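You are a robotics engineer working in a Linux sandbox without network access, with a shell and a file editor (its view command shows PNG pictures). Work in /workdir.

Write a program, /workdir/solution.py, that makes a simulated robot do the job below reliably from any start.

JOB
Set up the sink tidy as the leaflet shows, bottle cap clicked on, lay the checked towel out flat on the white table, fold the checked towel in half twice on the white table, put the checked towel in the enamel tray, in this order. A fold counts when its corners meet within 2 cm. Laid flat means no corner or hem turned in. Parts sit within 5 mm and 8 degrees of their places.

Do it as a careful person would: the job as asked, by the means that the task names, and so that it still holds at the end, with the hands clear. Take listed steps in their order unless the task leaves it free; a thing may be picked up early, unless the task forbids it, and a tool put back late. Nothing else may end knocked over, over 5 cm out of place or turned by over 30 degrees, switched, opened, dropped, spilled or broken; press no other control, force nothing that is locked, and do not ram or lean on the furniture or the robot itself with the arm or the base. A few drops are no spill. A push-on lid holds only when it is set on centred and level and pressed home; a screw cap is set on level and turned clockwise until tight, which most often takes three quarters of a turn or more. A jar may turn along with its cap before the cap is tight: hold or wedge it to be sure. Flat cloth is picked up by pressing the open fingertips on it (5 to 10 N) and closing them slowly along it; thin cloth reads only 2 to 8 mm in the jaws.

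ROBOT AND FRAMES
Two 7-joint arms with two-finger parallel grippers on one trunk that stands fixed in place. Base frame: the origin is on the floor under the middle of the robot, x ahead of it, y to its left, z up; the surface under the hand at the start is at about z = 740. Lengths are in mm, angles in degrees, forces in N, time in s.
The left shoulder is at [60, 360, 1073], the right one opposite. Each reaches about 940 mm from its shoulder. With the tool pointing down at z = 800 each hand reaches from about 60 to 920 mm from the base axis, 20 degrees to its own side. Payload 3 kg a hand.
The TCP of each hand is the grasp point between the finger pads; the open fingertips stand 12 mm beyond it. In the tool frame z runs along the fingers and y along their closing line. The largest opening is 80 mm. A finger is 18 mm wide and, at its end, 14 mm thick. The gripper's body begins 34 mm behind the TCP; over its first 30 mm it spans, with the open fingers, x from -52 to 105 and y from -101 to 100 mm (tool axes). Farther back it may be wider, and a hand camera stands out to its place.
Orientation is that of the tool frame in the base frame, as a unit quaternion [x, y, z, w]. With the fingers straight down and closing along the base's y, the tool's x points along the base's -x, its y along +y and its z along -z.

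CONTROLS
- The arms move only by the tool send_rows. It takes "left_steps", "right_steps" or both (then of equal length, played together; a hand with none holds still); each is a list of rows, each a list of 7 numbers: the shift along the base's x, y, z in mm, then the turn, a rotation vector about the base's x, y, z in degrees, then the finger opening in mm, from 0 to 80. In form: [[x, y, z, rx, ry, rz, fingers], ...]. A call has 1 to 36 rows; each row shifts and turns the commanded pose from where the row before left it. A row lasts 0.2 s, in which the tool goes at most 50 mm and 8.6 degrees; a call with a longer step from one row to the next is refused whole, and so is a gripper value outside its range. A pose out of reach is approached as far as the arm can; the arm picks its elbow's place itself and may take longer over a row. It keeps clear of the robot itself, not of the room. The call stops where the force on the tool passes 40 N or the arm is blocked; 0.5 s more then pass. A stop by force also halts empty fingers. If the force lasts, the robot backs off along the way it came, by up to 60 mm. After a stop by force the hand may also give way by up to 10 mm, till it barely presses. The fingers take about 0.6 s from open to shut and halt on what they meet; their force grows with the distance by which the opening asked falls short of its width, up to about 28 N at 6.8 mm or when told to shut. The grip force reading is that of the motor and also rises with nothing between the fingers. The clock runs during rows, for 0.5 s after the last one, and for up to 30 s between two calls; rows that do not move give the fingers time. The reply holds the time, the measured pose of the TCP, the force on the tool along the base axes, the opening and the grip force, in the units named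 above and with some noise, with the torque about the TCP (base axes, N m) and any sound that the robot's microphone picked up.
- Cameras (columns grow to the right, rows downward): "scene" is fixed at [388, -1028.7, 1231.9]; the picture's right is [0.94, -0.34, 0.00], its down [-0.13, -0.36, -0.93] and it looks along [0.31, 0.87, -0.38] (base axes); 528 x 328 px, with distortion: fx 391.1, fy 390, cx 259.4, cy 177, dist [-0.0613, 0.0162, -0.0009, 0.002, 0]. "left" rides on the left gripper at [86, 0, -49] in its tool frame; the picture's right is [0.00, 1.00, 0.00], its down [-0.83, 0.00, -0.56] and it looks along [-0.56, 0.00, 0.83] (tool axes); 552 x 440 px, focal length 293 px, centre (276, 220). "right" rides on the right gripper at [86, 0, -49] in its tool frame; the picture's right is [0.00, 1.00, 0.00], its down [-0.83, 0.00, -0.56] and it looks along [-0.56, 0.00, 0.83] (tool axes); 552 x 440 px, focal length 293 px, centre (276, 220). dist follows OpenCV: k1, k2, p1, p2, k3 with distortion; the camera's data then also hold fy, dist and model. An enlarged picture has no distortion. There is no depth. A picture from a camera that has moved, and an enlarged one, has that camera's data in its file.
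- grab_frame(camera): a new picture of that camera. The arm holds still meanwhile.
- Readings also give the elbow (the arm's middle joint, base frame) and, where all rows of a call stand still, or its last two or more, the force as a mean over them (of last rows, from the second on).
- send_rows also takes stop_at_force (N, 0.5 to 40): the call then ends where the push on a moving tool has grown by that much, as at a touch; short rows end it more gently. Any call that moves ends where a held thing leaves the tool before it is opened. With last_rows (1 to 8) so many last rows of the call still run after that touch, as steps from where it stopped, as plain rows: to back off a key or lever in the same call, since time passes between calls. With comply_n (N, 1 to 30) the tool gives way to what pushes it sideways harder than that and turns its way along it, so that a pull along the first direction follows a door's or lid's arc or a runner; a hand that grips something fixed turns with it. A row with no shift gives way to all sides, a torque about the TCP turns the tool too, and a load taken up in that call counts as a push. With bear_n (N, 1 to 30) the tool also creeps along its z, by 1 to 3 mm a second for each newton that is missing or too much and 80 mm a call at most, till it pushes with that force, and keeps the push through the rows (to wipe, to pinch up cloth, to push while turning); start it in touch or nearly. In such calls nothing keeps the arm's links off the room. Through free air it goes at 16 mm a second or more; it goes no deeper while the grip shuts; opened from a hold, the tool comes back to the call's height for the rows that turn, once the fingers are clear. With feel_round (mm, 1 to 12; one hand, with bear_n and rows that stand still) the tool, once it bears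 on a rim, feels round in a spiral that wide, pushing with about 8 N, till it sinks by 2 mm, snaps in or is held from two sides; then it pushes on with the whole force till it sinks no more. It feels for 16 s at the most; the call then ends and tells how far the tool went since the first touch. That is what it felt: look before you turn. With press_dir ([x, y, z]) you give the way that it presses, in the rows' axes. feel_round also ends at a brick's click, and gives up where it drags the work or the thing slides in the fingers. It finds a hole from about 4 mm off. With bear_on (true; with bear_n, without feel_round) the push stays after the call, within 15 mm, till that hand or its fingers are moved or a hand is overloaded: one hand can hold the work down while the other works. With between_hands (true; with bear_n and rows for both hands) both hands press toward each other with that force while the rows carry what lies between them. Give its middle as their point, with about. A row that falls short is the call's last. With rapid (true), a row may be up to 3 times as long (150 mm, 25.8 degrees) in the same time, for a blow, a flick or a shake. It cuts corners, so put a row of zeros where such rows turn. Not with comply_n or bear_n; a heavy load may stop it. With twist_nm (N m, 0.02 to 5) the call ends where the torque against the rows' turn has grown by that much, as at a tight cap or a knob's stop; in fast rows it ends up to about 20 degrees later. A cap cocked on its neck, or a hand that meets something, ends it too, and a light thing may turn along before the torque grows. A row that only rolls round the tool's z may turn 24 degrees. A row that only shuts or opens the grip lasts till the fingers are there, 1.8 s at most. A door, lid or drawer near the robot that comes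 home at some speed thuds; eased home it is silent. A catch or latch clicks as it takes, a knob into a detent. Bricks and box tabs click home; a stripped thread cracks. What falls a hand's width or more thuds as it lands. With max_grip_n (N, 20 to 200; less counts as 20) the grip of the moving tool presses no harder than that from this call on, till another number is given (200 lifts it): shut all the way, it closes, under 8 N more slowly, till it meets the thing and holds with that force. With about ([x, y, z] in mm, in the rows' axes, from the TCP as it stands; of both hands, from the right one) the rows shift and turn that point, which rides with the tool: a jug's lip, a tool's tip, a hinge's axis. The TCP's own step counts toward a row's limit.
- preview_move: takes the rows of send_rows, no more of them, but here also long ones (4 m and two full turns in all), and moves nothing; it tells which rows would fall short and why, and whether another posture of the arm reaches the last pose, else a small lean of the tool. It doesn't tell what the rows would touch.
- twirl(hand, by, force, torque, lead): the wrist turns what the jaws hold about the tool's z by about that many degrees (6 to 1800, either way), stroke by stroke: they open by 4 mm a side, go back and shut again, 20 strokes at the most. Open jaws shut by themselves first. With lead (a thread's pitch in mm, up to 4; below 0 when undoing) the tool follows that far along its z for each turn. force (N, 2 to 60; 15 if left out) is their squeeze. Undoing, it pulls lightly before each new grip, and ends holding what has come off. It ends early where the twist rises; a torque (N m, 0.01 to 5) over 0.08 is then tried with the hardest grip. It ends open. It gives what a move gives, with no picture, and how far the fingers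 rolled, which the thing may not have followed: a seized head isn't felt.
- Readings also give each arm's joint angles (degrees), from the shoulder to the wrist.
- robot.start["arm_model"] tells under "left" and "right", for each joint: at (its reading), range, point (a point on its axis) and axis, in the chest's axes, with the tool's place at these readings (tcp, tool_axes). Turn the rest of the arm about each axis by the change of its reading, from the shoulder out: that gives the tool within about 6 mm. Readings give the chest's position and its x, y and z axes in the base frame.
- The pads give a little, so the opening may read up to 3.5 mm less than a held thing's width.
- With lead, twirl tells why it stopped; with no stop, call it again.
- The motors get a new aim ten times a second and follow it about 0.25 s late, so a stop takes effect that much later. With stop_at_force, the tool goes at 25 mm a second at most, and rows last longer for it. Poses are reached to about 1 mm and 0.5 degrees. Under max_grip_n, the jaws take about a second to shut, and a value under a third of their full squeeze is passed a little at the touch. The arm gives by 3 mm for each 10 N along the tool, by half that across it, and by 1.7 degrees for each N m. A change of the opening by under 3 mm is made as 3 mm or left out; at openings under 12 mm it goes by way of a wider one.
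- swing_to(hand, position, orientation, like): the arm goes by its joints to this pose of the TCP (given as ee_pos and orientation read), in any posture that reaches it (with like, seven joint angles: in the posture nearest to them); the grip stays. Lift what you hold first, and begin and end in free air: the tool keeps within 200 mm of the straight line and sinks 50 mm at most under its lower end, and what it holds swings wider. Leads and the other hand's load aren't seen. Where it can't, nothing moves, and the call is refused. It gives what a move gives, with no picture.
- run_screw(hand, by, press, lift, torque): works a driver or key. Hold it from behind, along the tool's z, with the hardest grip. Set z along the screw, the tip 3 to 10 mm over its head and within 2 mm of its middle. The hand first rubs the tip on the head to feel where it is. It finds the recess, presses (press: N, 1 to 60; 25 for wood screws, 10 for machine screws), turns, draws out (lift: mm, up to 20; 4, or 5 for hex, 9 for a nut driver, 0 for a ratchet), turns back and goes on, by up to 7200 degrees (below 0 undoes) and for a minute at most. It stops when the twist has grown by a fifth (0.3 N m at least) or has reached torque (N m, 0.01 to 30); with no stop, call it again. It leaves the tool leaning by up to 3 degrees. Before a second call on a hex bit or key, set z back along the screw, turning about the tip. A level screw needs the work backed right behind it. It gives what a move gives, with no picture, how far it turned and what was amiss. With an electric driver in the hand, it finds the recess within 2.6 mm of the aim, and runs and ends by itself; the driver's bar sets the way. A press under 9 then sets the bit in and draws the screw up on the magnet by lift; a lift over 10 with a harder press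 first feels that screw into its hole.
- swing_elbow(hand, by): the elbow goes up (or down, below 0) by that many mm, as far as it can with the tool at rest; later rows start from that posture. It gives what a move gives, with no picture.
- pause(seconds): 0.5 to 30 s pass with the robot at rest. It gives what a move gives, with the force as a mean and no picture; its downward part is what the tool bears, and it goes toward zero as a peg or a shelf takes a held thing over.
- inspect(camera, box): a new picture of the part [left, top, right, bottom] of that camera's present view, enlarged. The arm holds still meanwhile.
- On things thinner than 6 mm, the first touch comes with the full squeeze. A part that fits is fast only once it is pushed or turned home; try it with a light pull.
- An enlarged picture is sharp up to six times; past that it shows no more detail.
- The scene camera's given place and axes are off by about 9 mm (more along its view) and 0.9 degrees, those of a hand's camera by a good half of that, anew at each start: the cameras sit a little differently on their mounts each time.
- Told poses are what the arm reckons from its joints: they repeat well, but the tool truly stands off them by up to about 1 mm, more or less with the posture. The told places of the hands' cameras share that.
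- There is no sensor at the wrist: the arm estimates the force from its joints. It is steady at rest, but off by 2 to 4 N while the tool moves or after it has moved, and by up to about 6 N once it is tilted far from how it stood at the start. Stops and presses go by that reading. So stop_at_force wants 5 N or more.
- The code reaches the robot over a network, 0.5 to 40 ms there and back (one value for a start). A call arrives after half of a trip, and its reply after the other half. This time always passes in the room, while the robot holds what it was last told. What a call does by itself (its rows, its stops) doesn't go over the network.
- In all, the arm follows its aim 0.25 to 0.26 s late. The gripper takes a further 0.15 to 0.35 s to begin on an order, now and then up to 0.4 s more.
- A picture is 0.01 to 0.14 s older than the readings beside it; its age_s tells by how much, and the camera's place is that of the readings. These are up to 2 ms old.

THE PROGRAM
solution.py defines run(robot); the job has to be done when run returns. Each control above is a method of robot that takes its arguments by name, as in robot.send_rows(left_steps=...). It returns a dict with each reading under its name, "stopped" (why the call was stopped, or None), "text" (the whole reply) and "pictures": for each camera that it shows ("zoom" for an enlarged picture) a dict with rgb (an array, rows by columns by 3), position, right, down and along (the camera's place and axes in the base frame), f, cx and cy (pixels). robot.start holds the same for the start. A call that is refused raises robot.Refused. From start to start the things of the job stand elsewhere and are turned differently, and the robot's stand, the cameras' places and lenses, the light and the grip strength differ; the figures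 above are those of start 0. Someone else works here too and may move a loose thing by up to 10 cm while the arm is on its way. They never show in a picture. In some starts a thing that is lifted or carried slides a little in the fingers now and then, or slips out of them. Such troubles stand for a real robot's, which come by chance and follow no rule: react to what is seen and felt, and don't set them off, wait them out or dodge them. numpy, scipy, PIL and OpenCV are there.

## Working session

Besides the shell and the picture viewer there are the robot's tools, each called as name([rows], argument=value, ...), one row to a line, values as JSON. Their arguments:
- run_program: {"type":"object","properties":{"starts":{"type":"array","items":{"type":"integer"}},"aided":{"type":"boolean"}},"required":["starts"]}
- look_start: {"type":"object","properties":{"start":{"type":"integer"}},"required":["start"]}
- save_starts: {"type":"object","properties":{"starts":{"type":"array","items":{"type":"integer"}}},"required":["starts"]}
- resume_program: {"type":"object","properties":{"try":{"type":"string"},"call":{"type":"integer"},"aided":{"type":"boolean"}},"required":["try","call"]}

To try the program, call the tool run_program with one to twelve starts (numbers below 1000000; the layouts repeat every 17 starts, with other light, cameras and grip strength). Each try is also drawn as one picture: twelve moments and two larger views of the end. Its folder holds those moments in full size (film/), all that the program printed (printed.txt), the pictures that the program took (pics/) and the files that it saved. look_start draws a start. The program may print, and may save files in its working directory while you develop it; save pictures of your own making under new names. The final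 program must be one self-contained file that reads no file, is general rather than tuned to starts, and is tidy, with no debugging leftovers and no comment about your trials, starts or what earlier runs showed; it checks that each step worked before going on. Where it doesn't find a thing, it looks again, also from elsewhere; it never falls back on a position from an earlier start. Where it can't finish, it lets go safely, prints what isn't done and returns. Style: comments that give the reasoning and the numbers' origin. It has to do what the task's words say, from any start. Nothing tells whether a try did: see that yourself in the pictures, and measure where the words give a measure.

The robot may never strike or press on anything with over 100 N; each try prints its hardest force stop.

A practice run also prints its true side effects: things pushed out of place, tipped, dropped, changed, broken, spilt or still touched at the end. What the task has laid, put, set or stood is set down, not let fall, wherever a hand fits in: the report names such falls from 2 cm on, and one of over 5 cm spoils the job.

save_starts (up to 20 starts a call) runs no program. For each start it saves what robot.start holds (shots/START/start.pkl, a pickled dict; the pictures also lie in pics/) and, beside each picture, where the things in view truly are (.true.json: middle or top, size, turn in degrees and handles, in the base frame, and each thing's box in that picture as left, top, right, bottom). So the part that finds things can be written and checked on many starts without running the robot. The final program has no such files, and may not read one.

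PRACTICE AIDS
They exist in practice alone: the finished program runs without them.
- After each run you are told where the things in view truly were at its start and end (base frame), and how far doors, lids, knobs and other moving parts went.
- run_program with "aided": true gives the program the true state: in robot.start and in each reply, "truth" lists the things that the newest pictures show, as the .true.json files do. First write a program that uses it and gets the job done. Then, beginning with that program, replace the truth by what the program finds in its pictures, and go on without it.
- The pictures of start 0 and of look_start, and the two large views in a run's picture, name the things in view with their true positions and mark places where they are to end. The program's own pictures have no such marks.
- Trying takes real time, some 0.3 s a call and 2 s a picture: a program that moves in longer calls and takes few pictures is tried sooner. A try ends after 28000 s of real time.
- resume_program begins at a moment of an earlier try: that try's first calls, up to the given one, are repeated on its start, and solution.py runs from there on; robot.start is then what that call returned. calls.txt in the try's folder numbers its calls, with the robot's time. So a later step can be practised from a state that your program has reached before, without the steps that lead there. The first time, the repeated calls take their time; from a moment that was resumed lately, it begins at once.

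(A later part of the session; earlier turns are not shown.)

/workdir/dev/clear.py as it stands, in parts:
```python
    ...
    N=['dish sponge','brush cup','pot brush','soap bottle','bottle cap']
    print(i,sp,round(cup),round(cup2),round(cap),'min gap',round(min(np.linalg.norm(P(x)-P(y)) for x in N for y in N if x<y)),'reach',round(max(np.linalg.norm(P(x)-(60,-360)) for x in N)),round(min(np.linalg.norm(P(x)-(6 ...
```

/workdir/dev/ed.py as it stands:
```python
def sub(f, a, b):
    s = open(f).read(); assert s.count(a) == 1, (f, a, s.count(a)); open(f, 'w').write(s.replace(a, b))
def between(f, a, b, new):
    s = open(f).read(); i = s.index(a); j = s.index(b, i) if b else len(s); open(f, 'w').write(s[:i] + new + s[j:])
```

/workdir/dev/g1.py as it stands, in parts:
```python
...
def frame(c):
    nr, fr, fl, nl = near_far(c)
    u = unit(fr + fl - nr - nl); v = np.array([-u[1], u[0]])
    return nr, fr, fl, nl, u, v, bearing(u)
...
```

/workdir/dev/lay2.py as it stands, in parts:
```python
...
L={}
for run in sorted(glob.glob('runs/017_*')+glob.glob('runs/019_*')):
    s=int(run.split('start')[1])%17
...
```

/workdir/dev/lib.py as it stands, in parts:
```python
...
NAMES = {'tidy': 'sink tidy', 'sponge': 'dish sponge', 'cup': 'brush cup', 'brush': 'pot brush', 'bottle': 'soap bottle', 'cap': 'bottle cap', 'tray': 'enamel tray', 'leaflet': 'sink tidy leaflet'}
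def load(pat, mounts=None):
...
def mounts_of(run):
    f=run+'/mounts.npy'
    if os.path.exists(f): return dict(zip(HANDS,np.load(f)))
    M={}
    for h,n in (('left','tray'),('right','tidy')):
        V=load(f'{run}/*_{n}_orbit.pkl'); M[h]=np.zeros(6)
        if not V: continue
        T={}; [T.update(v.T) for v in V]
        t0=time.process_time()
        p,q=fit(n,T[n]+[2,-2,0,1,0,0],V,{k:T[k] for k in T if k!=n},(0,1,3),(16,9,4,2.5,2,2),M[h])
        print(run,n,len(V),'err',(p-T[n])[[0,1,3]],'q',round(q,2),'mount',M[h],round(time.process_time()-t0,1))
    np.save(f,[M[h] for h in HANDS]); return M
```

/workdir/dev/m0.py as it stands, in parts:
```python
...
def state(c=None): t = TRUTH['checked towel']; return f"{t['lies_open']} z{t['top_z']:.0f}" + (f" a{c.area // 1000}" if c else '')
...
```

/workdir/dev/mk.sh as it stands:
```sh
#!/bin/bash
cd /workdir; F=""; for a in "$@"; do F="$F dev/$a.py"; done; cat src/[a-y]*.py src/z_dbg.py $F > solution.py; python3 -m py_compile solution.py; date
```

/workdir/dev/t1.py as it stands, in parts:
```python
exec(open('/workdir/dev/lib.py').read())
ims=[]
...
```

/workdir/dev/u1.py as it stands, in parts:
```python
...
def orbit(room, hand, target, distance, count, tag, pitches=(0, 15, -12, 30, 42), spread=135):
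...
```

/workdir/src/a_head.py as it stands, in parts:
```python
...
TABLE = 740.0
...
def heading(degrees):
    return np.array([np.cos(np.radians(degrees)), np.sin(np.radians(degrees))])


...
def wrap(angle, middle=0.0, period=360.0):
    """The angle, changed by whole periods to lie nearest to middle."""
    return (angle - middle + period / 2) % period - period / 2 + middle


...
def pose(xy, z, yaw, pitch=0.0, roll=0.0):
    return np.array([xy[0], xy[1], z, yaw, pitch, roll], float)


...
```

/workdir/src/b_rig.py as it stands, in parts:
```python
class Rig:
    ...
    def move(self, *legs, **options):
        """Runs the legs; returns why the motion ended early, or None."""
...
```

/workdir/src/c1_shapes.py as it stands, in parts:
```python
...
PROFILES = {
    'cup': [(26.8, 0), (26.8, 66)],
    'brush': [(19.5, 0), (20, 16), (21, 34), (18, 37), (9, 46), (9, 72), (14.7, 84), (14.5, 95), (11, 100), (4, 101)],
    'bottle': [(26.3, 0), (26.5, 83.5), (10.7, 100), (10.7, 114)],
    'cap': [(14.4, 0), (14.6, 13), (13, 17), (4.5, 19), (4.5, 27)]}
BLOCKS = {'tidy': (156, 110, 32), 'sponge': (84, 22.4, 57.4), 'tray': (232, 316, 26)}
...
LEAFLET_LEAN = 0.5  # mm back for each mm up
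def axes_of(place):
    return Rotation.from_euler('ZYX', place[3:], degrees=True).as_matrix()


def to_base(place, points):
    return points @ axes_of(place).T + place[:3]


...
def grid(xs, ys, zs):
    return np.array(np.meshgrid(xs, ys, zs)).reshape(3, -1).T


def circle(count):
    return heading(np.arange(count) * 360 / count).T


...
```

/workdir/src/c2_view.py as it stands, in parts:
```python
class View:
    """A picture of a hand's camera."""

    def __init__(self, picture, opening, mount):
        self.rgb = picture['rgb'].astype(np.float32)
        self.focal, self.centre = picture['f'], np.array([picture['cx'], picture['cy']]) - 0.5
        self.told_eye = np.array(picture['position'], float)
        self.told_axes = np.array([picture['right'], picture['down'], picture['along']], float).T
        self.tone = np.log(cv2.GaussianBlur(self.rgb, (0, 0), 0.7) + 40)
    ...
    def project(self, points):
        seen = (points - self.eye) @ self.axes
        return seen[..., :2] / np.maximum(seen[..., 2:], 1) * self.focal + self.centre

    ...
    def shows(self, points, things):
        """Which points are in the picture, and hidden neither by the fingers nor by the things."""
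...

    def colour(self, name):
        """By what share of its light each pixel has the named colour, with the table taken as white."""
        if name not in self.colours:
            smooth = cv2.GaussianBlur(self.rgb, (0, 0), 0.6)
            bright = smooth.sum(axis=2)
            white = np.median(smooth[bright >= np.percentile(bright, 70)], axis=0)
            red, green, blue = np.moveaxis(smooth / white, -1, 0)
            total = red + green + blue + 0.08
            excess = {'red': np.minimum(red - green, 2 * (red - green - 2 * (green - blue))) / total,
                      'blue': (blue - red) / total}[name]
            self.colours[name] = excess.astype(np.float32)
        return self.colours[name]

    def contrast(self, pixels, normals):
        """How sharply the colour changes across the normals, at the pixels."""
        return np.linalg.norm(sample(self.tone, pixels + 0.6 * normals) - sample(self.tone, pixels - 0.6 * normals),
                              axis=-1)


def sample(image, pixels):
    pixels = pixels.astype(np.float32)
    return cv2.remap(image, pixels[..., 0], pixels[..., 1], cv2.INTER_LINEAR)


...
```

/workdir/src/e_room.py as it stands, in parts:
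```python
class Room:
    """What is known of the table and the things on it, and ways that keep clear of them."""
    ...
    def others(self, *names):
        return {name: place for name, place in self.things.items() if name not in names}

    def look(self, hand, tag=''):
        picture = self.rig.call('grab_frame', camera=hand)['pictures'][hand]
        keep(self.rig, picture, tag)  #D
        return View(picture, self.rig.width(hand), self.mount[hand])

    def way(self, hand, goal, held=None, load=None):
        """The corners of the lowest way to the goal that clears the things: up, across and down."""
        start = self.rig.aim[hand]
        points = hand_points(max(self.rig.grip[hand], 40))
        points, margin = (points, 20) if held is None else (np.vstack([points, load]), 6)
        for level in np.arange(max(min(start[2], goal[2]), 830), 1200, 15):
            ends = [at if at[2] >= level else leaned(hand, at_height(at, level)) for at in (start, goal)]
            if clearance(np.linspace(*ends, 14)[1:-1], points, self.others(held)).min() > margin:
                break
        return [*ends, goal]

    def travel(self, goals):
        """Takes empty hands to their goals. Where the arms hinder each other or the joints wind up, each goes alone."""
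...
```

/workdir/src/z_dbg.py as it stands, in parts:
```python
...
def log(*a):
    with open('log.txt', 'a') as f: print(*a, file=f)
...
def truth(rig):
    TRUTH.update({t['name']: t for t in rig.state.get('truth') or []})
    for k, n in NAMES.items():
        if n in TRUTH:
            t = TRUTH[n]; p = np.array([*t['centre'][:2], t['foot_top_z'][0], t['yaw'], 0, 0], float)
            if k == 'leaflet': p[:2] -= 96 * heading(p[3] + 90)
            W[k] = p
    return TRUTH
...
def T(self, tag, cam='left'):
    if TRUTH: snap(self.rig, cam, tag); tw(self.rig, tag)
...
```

View /workdir/tmp/a.png

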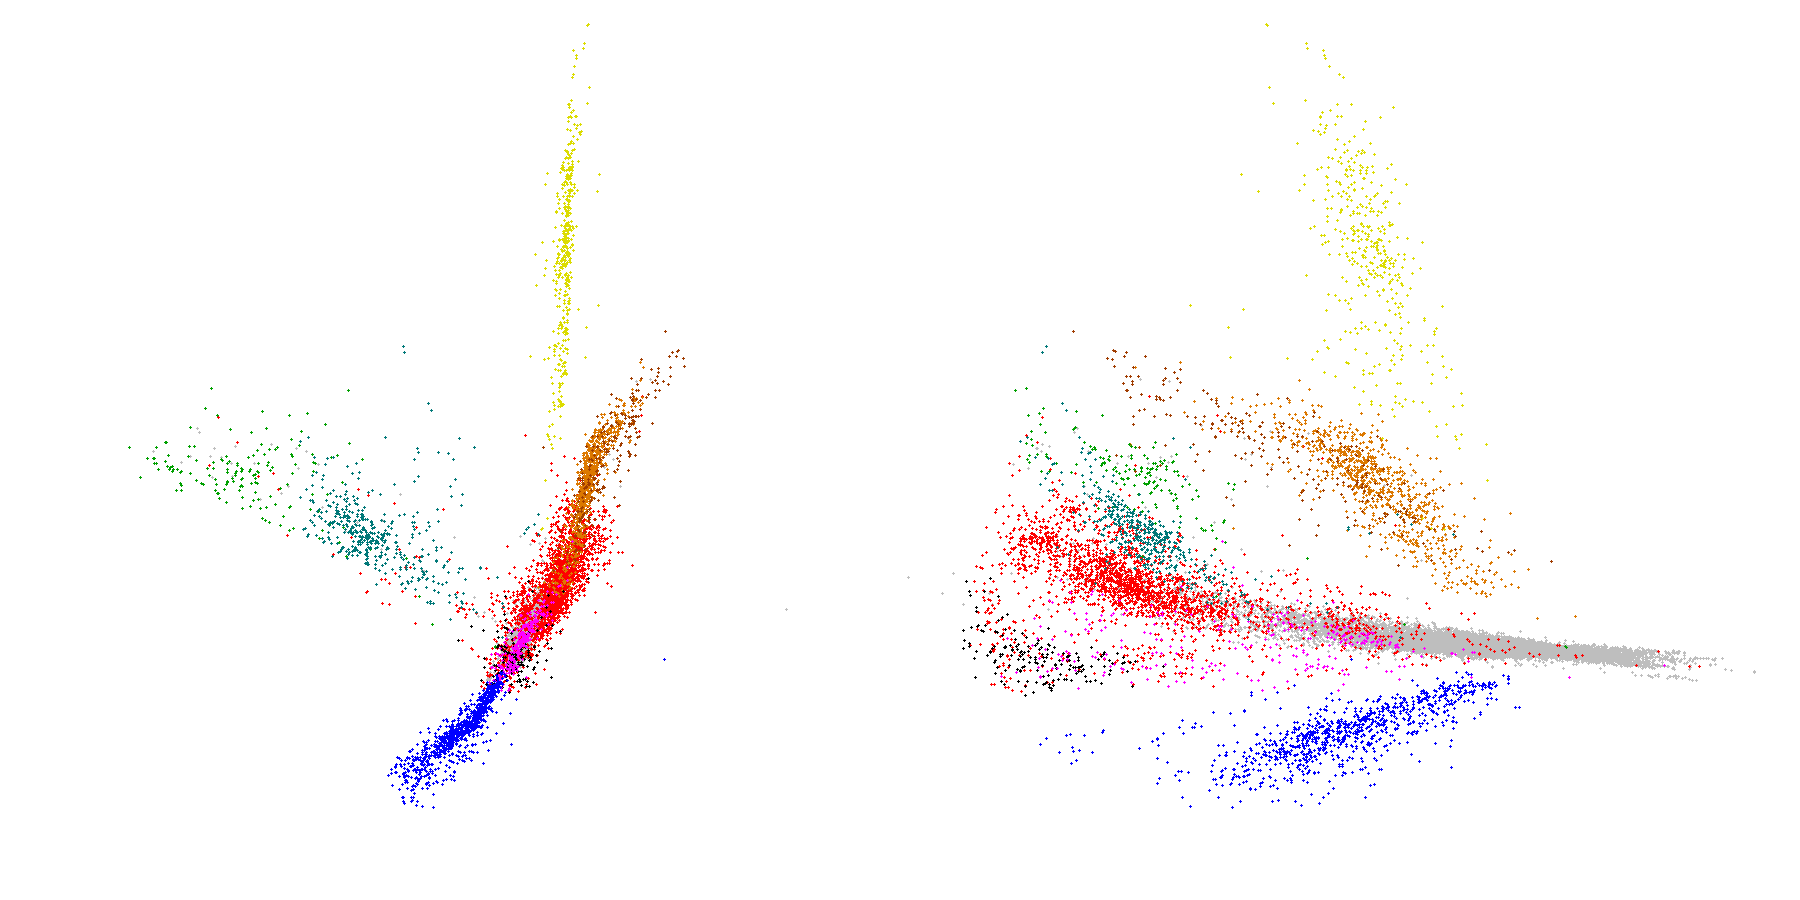

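```bash
cd /workdir; cat > tmp/t.py <<'E'
exec(open('/workdir/dev/lib.py').read())
runs=sorted(glob.glob('runs/017_*')+glob.glob('runs/019_*'))
for r in runs:
    out=[]
    for n in ('sponge','cup','brush','bottle','cap'):
        a=load(f'{r}/*_{n}_shut.pkl')[0]; b=load(f'{r}/*_{n}_over.pkl')[0]
        def rel(v):
            t=v.truth.get(NAMES[n])
            if not t: return np.full(4,99)
            return np.r_[Rotation.from_quat(v.state['right_orientation']).inv().apply(np.subtract(t['centre'],v.state['right_ee_pos'])),t['tilt']]
        out.append(n[:3]+str((rel(b)-rel(a)).round().astype(int).tolist()).replace(' ',''))
    print(r[5:],*out)
acc=0; w=0
for r in runs:
    M=mounts_of(r)
    for v in load(r+'/*.pkl',M)[:50]:
        if 'leaflet' not in v.T or v.hand!='right': continue
        u,h=np.meshgrid(np.arange(-240,240),np.arange(290,-20,-1)); P=to_base(v.T['leaflet'],np.dstack([u,h*0.5,h]).astype(float))
        px=v.project(P); ok=(sample(v.free,px)>0.99)[...,None]
        d=np.linalg.norm(P-v.eye,axis=2)[...,None]
        acc=acc+sample(v.rgb,px)*ok/d**2; w=w+ok/d**2
im=cv2.resize((acc/(w+1e-12))[:,:,::-1].astype(np.uint8),None,fx=3,fy=3)
for u in range(-200,201,50): cv2.putText(im,str(u),((u+240)*3-10,15),0,0.5,(0,0,255),1); cv2.line(im,((u+240)*3,15),((u+240)*3,30),(0,0,255))
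for h in range(0,281,20): cv2.putText(im,str(h),(0,(290-h)*3+5),0,0.5,(0,0,255),1); cv2.line(im,(35,(290-h)*3),(60,(290-h)*3),(0,0,255))
cv2.imwrite('tmp/a.png',im)
E
time python3 tmp/t.py
```

```text
017_start0 spo[-2,0,0,0] cup[0,0,0,0] bru[1,-1,1,0] bot[0,-1,0,0] cap[1,0,0,0]
017_start10 spo[0,0,0,1] cup[0,0,0,0] bru[0,1,1,0] bot[0,0,0,0] cap[0,0,0,0]
017_start13 spo[1,0,0,0] cup[0,0,0,0] bru[0,1,0,0] bot[0,-1,0,1] cap[110,26,-56,0]
017_start14 spo[0,0,0,0] cup[0,0,0,0] bru[0,0,0,1] bot[0,1,0,0] cap[0,1,0,0]
017_start2 spo[0,0,1,1] cup[0,1,-1,0] bru[0,-1,1,0] bot[0,0,0,0] cap[-1,0,0,0]
017_start5 spo[0,0,1,1] cup[1,1,0,0] bru[-1,-1,1,0] bot[1,-1,0,0] cap[195,51,74,0]
019_start1 spo[0,-1,0,0] cup[0,0,0,0] bru[1,1,1,0] bot[0,1,0,0] cap[0,-1,1,0]
019_start11 spo[0,1,-1,0] cup[0,0,0,0] bru[0,0,1,0] bot[0,1,0,0] cap[-1,0,0,0]
019_start12 spo[0,0,0,0] cup[0,-1,1,0] bru[0,0,0,0] bot[0,0,0,0] cap[0,0,0,0]
019_start13 spo[0,0,0,0] cup[0,1,0,0] bru[-1,0,0,0] bot[0,0,0,0] cap[0,0,-1,1]
019_start15 spo[-1,0,0,0] cup[0,-1,0,0] bru[0,0,0,0] bot[0,0,1,0] cap[0,0,0,0]
019_start16 spo[-1,0,0,0] cup[1,0,0,0] bru[0,0,0,0] bot[-1,0,0,0] cap[-1,0,0,0]
019_start3 spo[-209,0,86,0] cup[0,-1,1,0] bru[0,0,1,0] bot[-1,1,0,0] cap[1,0,1,0]
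019_start4 spo[0,0,7,0] cup[0,0,0,0] bru[0,0,1,0] bot[0,0,0,0] cap[99,100,97,99]
019_start6 spo[0,-1,0,1] cup[1,1,0,0] bru[0,0,1,0] bot[0,-1,0,0] cap[0,0,0,0]
019_start7 spo[0,0,1,0] cup[12,85,77,90] bru[-1,0,0,0] bot[0,-1,2,0] cap[0,-1,0,0]
019_start8 spo[0,0,1,0] cup[-1,0,-1,0] bru[1,0,0,0] bot[0,0,-1,1] cap[0,0,0,0]
019_start9 spo[1,0,1,0] cup[0,0,0,0] bru[0,-1,0,0] bot[-2,0,0,0] cap[0,0,0,0]
real	0m12.351s
user	0m9.218s
sys	0m1.881s
```

View /workdir/tmp/a.png

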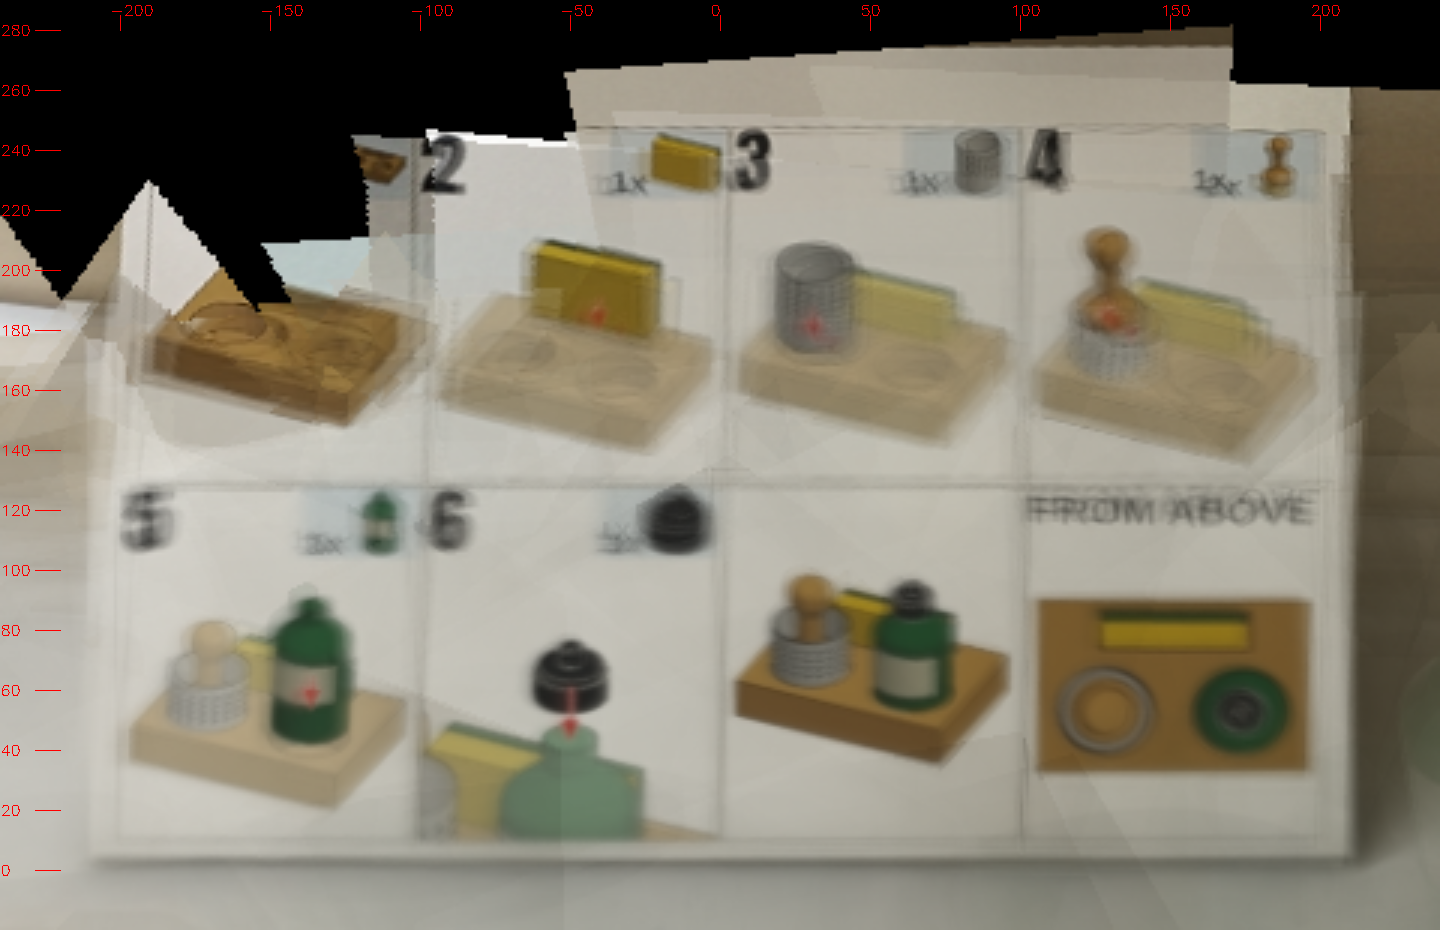

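```bash
cd /workdir; cat > tmp/t.py <<'E'
exec(open('/workdir/dev/lib.py').read())
runs=sorted(glob.glob('runs/017_*')+glob.glob('runs/019_*'))
ims=[]
for n,R in (('bottle',26.5),('cup',26.8)):
  acc=0; w=0
  for r in runs:
    M=mounts_of(r)
    for v in load(r+f'/*_{n}_orbit.pkl',M)+load(r+f'/*_{n}_hover.pkl',M)+load(r+f'/*_{n}_open.pkl',M):
        if n not in v.T: continue
        a,h=np.meshgrid(np.arange(-180,180),np.arange(100,-1,-0.5)); N=np.dstack([np.cos(np.radians(a)),np.sin(np.radians(a)),0*h]); P=to_base(v.T[n],N*R+np.dstack([0*h,0*h,h]))
        px=v.project(P); to=v.eye-P; to/=np.linalg.norm(to,axis=2,keepdims=True); c=np.maximum((to*(N@axes_of(v.T[n]).T)).sum(2)-0.1,0)
        ok=((sample(v.free,px)>0.99)*c**2)[...,None]
        acc=acc+sample(v.rgb,px)*ok; w=w+ok
  im=cv2.resize((acc/(w+1e-12))[:,:,::-1].astype(np.uint8),None,fx=3,fy=2)
  for u in range(-180,181,30): cv2.putText(im,str(u),((u+180)*3-10,15),0,0.5,(0,0,255),1); cv2.line(im,((u+180)*3,15),((u+180)*3,30),(0,0,255))
  for h in range(0,101,10): cv2.putText(im,str(h),(0,(100-h)*4+5),0,0.5,(0,0,255),1); cv2.line(im,(35,(100-h)*4),(60,(100-h)*4),(0,0,255))
  ims.append(im)
cv2.imwrite('tmp/a.png',np.vstack(ims))
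E
time python3 tmp/t.py
```

```text
real	0m1.992s
user	0m2.054s
sys	0m0.124s
```

View /workdir/tmp/a.png

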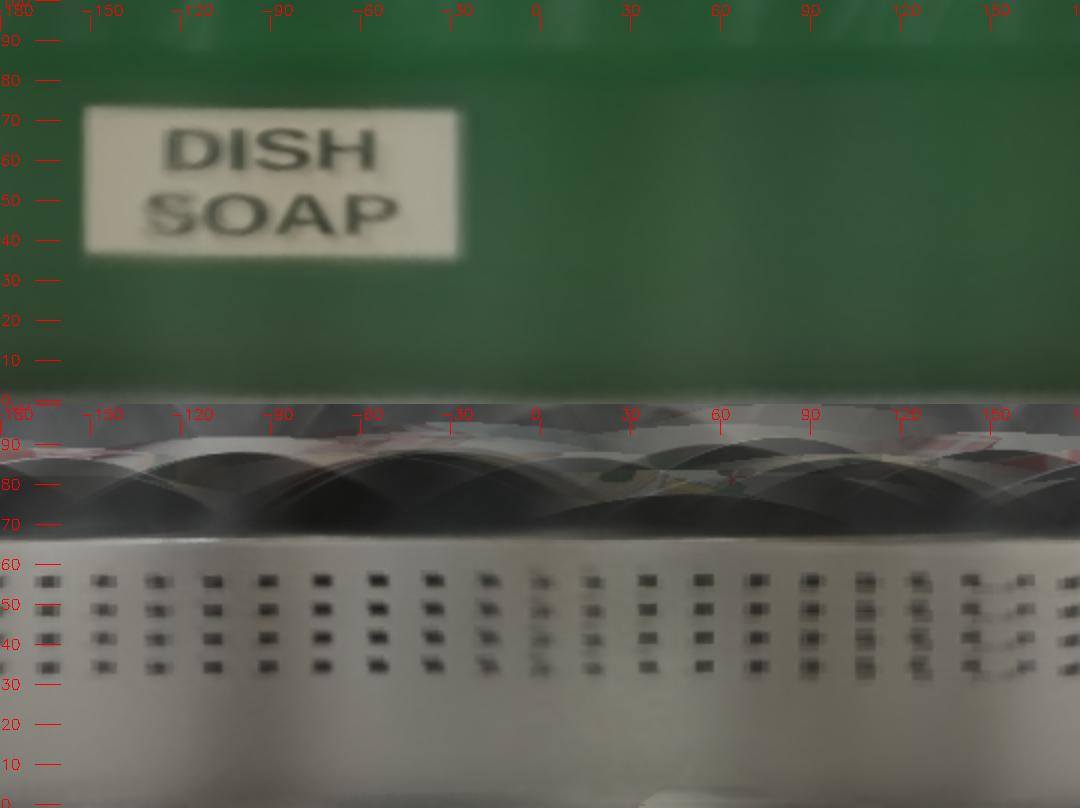

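```bash
cd /workdir; python3 - <<'E'
exec(open('dev/ed.py').read())
between('src/c2_view.py', "    def colour(self, name):", "    def contrast(", '''    def colour(self, name):
        """A map of how much each pixel has the named colour, with the table taken as white."""
        if not self.colours:
            self.colours = colour_maps(self.rgb, self.tone)
        return self.colours[name]

''')
sub('src/c2_view.py', "class View:", '''def ramp(value, low, high):
    return np.clip((value - low) / (high - low), 0, 1)


def colour_maps(rgb, tone):
    """The bounds lie between the things' colours as measured under many lights."""
    smooth = cv2.GaussianBlur(rgb, (0, 0), 0.6)
    bright = smooth.sum(axis=2)
    white = np.median(smooth[bright >= np.percentile(bright, 70)], axis=0)
    red, green, blue = np.moveaxis(smooth / white, -1, 0)
    total = red + green + blue + 0.08
    warm, sunny = np.log((red + 0.04) / (green + 0.04)), np.log((green + 0.04) / (blue + 0.04))
    yellow = ramp(sunny - 3.3 * warm, 0.05, 0.2) * ramp(warm, -0.12, 0) * ramp(green - blue, 0.1, 0.2)
    grey = ramp(np.abs(warm) + np.abs(sunny), 0.35, 0.2)
    grain = tone.mean(axis=2) - cv2.GaussianBlur(tone.mean(axis=2), (0, 0), 2)
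    grain = cv2.GaussianBlur(np.abs(grain), (0, 0), 1.5)
    maps = {'red': np.minimum(red - green, 2 * (red - green - 2 * (green - blue))) / total,
            'wood': ramp(red - blue, 0.15, 0.25) * ramp(sunny - warm, -0.02, 0.06) * (1 - yellow),
            'yellow': yellow,
            'green': ramp(-warm, 0.12, 0.3) * ramp(sunny, 0.02, 0.12),
            'blue': ramp(-warm, 0.02, 0.07) * ramp(-sunny, 0.03, 0.09),
            'black': ramp(total / 3, 0.45, 0.3) * grey,
            'steel': ramp(grain - np.median(grain), 0.004, 0.03) * cv2.erode(grey, np.ones((5, 5), np.uint8)),
            'white': np.minimum(total / 3, 1)}
    return {name: values.astype(np.float32) for name, values in maps.items()}


class View:''')
E
cat > src/c3_find.py <<'E'
def rings(*sizes):
    """Points on level rings, each given by radius and height."""
    return np.vstack([np.c_[radius * circle(10), np.full(10, height)] for radius, height in sizes])


def printed(*spots):
    """Points on the leaflet, each given by its distance to the right and its height."""
    return np.array([(right, LEAFLET_LEAN * up, up) for right, up in spots])


def around(length, width, height):
    return np.vstack([grid([-length / 2, length / 2], width * np.array([-0.3, 0, 0.3]), [height]),
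                      grid(length * np.array([-0.35, -0.12, 0.12, 0.35]), [-width / 2, width / 2], [height])])


# Where a thing shows a colour (weight above 0) and where, beside it, that colour has ended (below 0).
MARKS = {
    'tidy': [('wood', 1, np.vstack([around(144, 100, 32), grid([0], [-20, 10], [32])])), ('wood', -1, around(182, 136, 20))],
    'tray': [('blue', 1, around(205, 290, 15)), ('blue', -1, around(262, 346, 15))],
    'sponge': [('yellow', 0.75, grid([-34, -12, 12, 34], [-4], [35, 55])), ('green', 0.25, grid([-30, 0, 30], [9], [55])),
               ('yellow', -1, around(108, 44, 45))],
    'cup': [('steel', 0.6, rings((26, 66))), ('steel', 0.4, rings((20, 40), (20, 54))),
            ('steel', -0.8, rings((44, 30), (42, 66)))],
    'brush': [('wood', 1, rings((12, 30), (3, 60), (8, 88))), ('wood', -1, rings((36, 30), (32, 85)))],
    'bottle': [('green', 1, rings((16, 15), (18, 82), (5, 108))), ('green', -1, rings((42, 25), (40, 80)))],
    'cap': [('black', 1, rings((9, 8), (2, 20))), ('black', -1, rings((25, 10)))],
    'leaflet': [('wood', 0.5, printed((110, 40), (150, 38), (190, 38), (112, 82), (188, 82), (150, 65), (15, 60), (50, 50),
                                      (78, 50), (-150, 170), (-175, 175), (-120, 175))),
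                ('green', 0.35, printed((-137, 78), (-137, 50), (-50, 22), (65, 78), (186, 55))),
                ('black', 0.15, printed((-50, 63), (-14, 115))),
                ('white', 0.5, printed((150, 22), (150, 100), (100, 40), (40, 25), (-95, 75), (-10, 70), (-175, 100))),
                ('white', -0.5, printed((110, 60), (190, 75), (60, 45), (-137, 75), (-50, 63), (65, 78)))]}
# The pitch and roll at which a part can come to rest when it has fallen; the cap also rests on its spout.
FALLEN = {'sponge': [(0, 90), (0, -90), (90, 0)], 'cup': [(0, 90)], 'brush': [(0, 94)], 'bottle': [(0, 90)],
          'cap': [(0, 90), (0, 132)]}


def hull_of(name):
    """Points on a thing's surface, in its own frame."""
    if name in PROFILES:
        return rings(*PROFILES[name])
    length, width, top = BLOCKS[name]
    return grid(np.linspace(-length, length, 5) / 2, [-width / 2, width / 2], [0, top])


def middle_of(name):
    return np.array([0, 0, 0 if name == 'leaflet' else hull_of(name)[:, 2].max() / 2])


def resting(name, spots, turn):
    """The places of a thing that rests on the table, turned so, with its middle over each of the spots."""
    axes = axes_of(np.r_[0, 0, 0, turn])
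    foot = TABLE if name == 'leaflet' else TABLE - (hull_of(name) @ axes[2]).min()
    return np.c_[spots - (axes @ middle_of(name))[:2], np.tile(np.r_[foot, turn], (len(spots), 1))]


def likeness(name, places, views):
    """How well the views show the thing's colours, for places that are all turned alike: 1 at best, 0 for none."""
    score = 0
    for colour, weight, marks in MARKS[name]:
        points = places[:, None, :3] + marks @ axes_of(places[0]).T
        shown, found = 0.2, 0
        for view in views:
            pixels = view.project(points)
            free = sample(view.free, pixels)
            shown, found = shown + free.mean(axis=1), found + (free * sample(view.colour(colour), pixels)).mean(axis=1)
        score = score + weight * found / shown
    return score


def search(name, views, spots, turns, count=4):
    """The likeliest places of a thing that differ from each other, with their likeness, the best first."""
    places = np.array([resting(name, spots, turn) for turn in turns])
    scores = np.array([likeness(name, alike, views) for alike in places])
    found = []
    for _ in range(count):
        turn, spot = np.unravel_index(scores.argmax(), scores.shape)
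        found.append((places[turn, spot], scores[turn, spot]))
        alike = np.abs(wrap(turns - turns[turn])).max(axis=1) < 35
        scores[np.ix_(alike, np.linalg.norm(spots - spots[spot], axis=1) < 25)] = -np.inf
    return found


def plan_grid(low, high, step):
    return grid(*[np.arange(a, b + 1, step) for a, b in zip(low, high)], [0])[:, :2]


def table_edge(views, points):
    """The index of the row of points at which the dark floor gives way to the white table."""
    steps, shown = 0, 0.5
    for view in views:
        pixels = view.project(points)
        white, free = sample(view.colour('white'), pixels), sample(view.free, pixels) > 0.99
        both = free[4:] & free[:-4]
        steps, shown = steps + ((white[4:] - white[:-4]) * both).sum(axis=1), shown + both.sum(axis=1) + 2
    return 2 + ndimage.gaussian_filter1d(steps / shown, 1).argmax()


def label_yaw(place, views, others):
    """The yaw of the bottle, whose label covers 124 degrees about its own -y; None if neither end of it was seen."""
    angles = np.arange(0, 360, 2)
    normals = np.c_[heading(angles).T, np.zeros(len(angles))]
    votes = np.zeros(len(angles))
    for view in views:
        for height in (41, 55, 69):
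            points = place[:3] + 26.5 * normals + [0, 0, height]
            toward = view.eye - points
            distance = np.linalg.norm(toward, axis=1)
            facing = np.maximum((toward * normals).sum(axis=1) / distance - 0.15, 0) * 200 / distance
            green = sample(view.colour('green'), view.project(points)[None])[0]
            votes += (0.5 - green) * facing * view.shows(points, {name: (at, 2) for name, at in others.items()})
    scores = ndimage.uniform_filter1d(votes, 63, mode='wrap') * 63
    best = scores.argmax()
    beside = np.abs(wrap(angles - angles[best])) > 7
    log('   label', angles[best] + 90, round(scores[best] - scores[beside].max(), 2))  #D
    return angles[best] + 90.0 if scores[best] - scores[beside].max() > 0.6 else None
E
cat > dev/v1.py <<'E'
def run(robot):
    room = Room(robot); rig = room.rig; truth(rig)
    for l, r in ((pose((480, 380), 1150, 0, 16), pose((470, -340), 1150, 0, 16)), (pose((660, 300), 1130, 0, 12), pose((690, -260), 1130, 0, 12)),
                 (pose((560, 560), 1130, -70, 14), pose((680, -450), 1130, 30, 12)), (pose((560, 200), 1130, -160, 16), pose((520, -300), 1140, 160, 14))):
        rig.move({'left': l, 'right': r}); room.look('right', 'survey'); room.look('left', 'survey')
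    room.things = {k: v.copy() for k, v in W.items()}
    orbit(room, 'right', W['tidy'][:3] + [0, 0, 32], 240, 4, 'tidy_orbit')
    room.travel({'right': room.park['right']})
    orbit(room, 'left', W['tray'][:3] + [0, 0, 26], 330, 4, 'tray_orbit', spread=120)
E
python3 - <<'E'
exec(open('/workdir/dev/ed.py').read())
sub('/workdir/src/e_room.py', "for level in np.arange(max(min(start[2], goal[2]), 830), 1200, 15):", "for level in max(min(start[2], goal[2]), 830) + np.arange(0, 300, 15):")
E
dev/mk.sh u1 v1
```

```text
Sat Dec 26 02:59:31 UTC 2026
```

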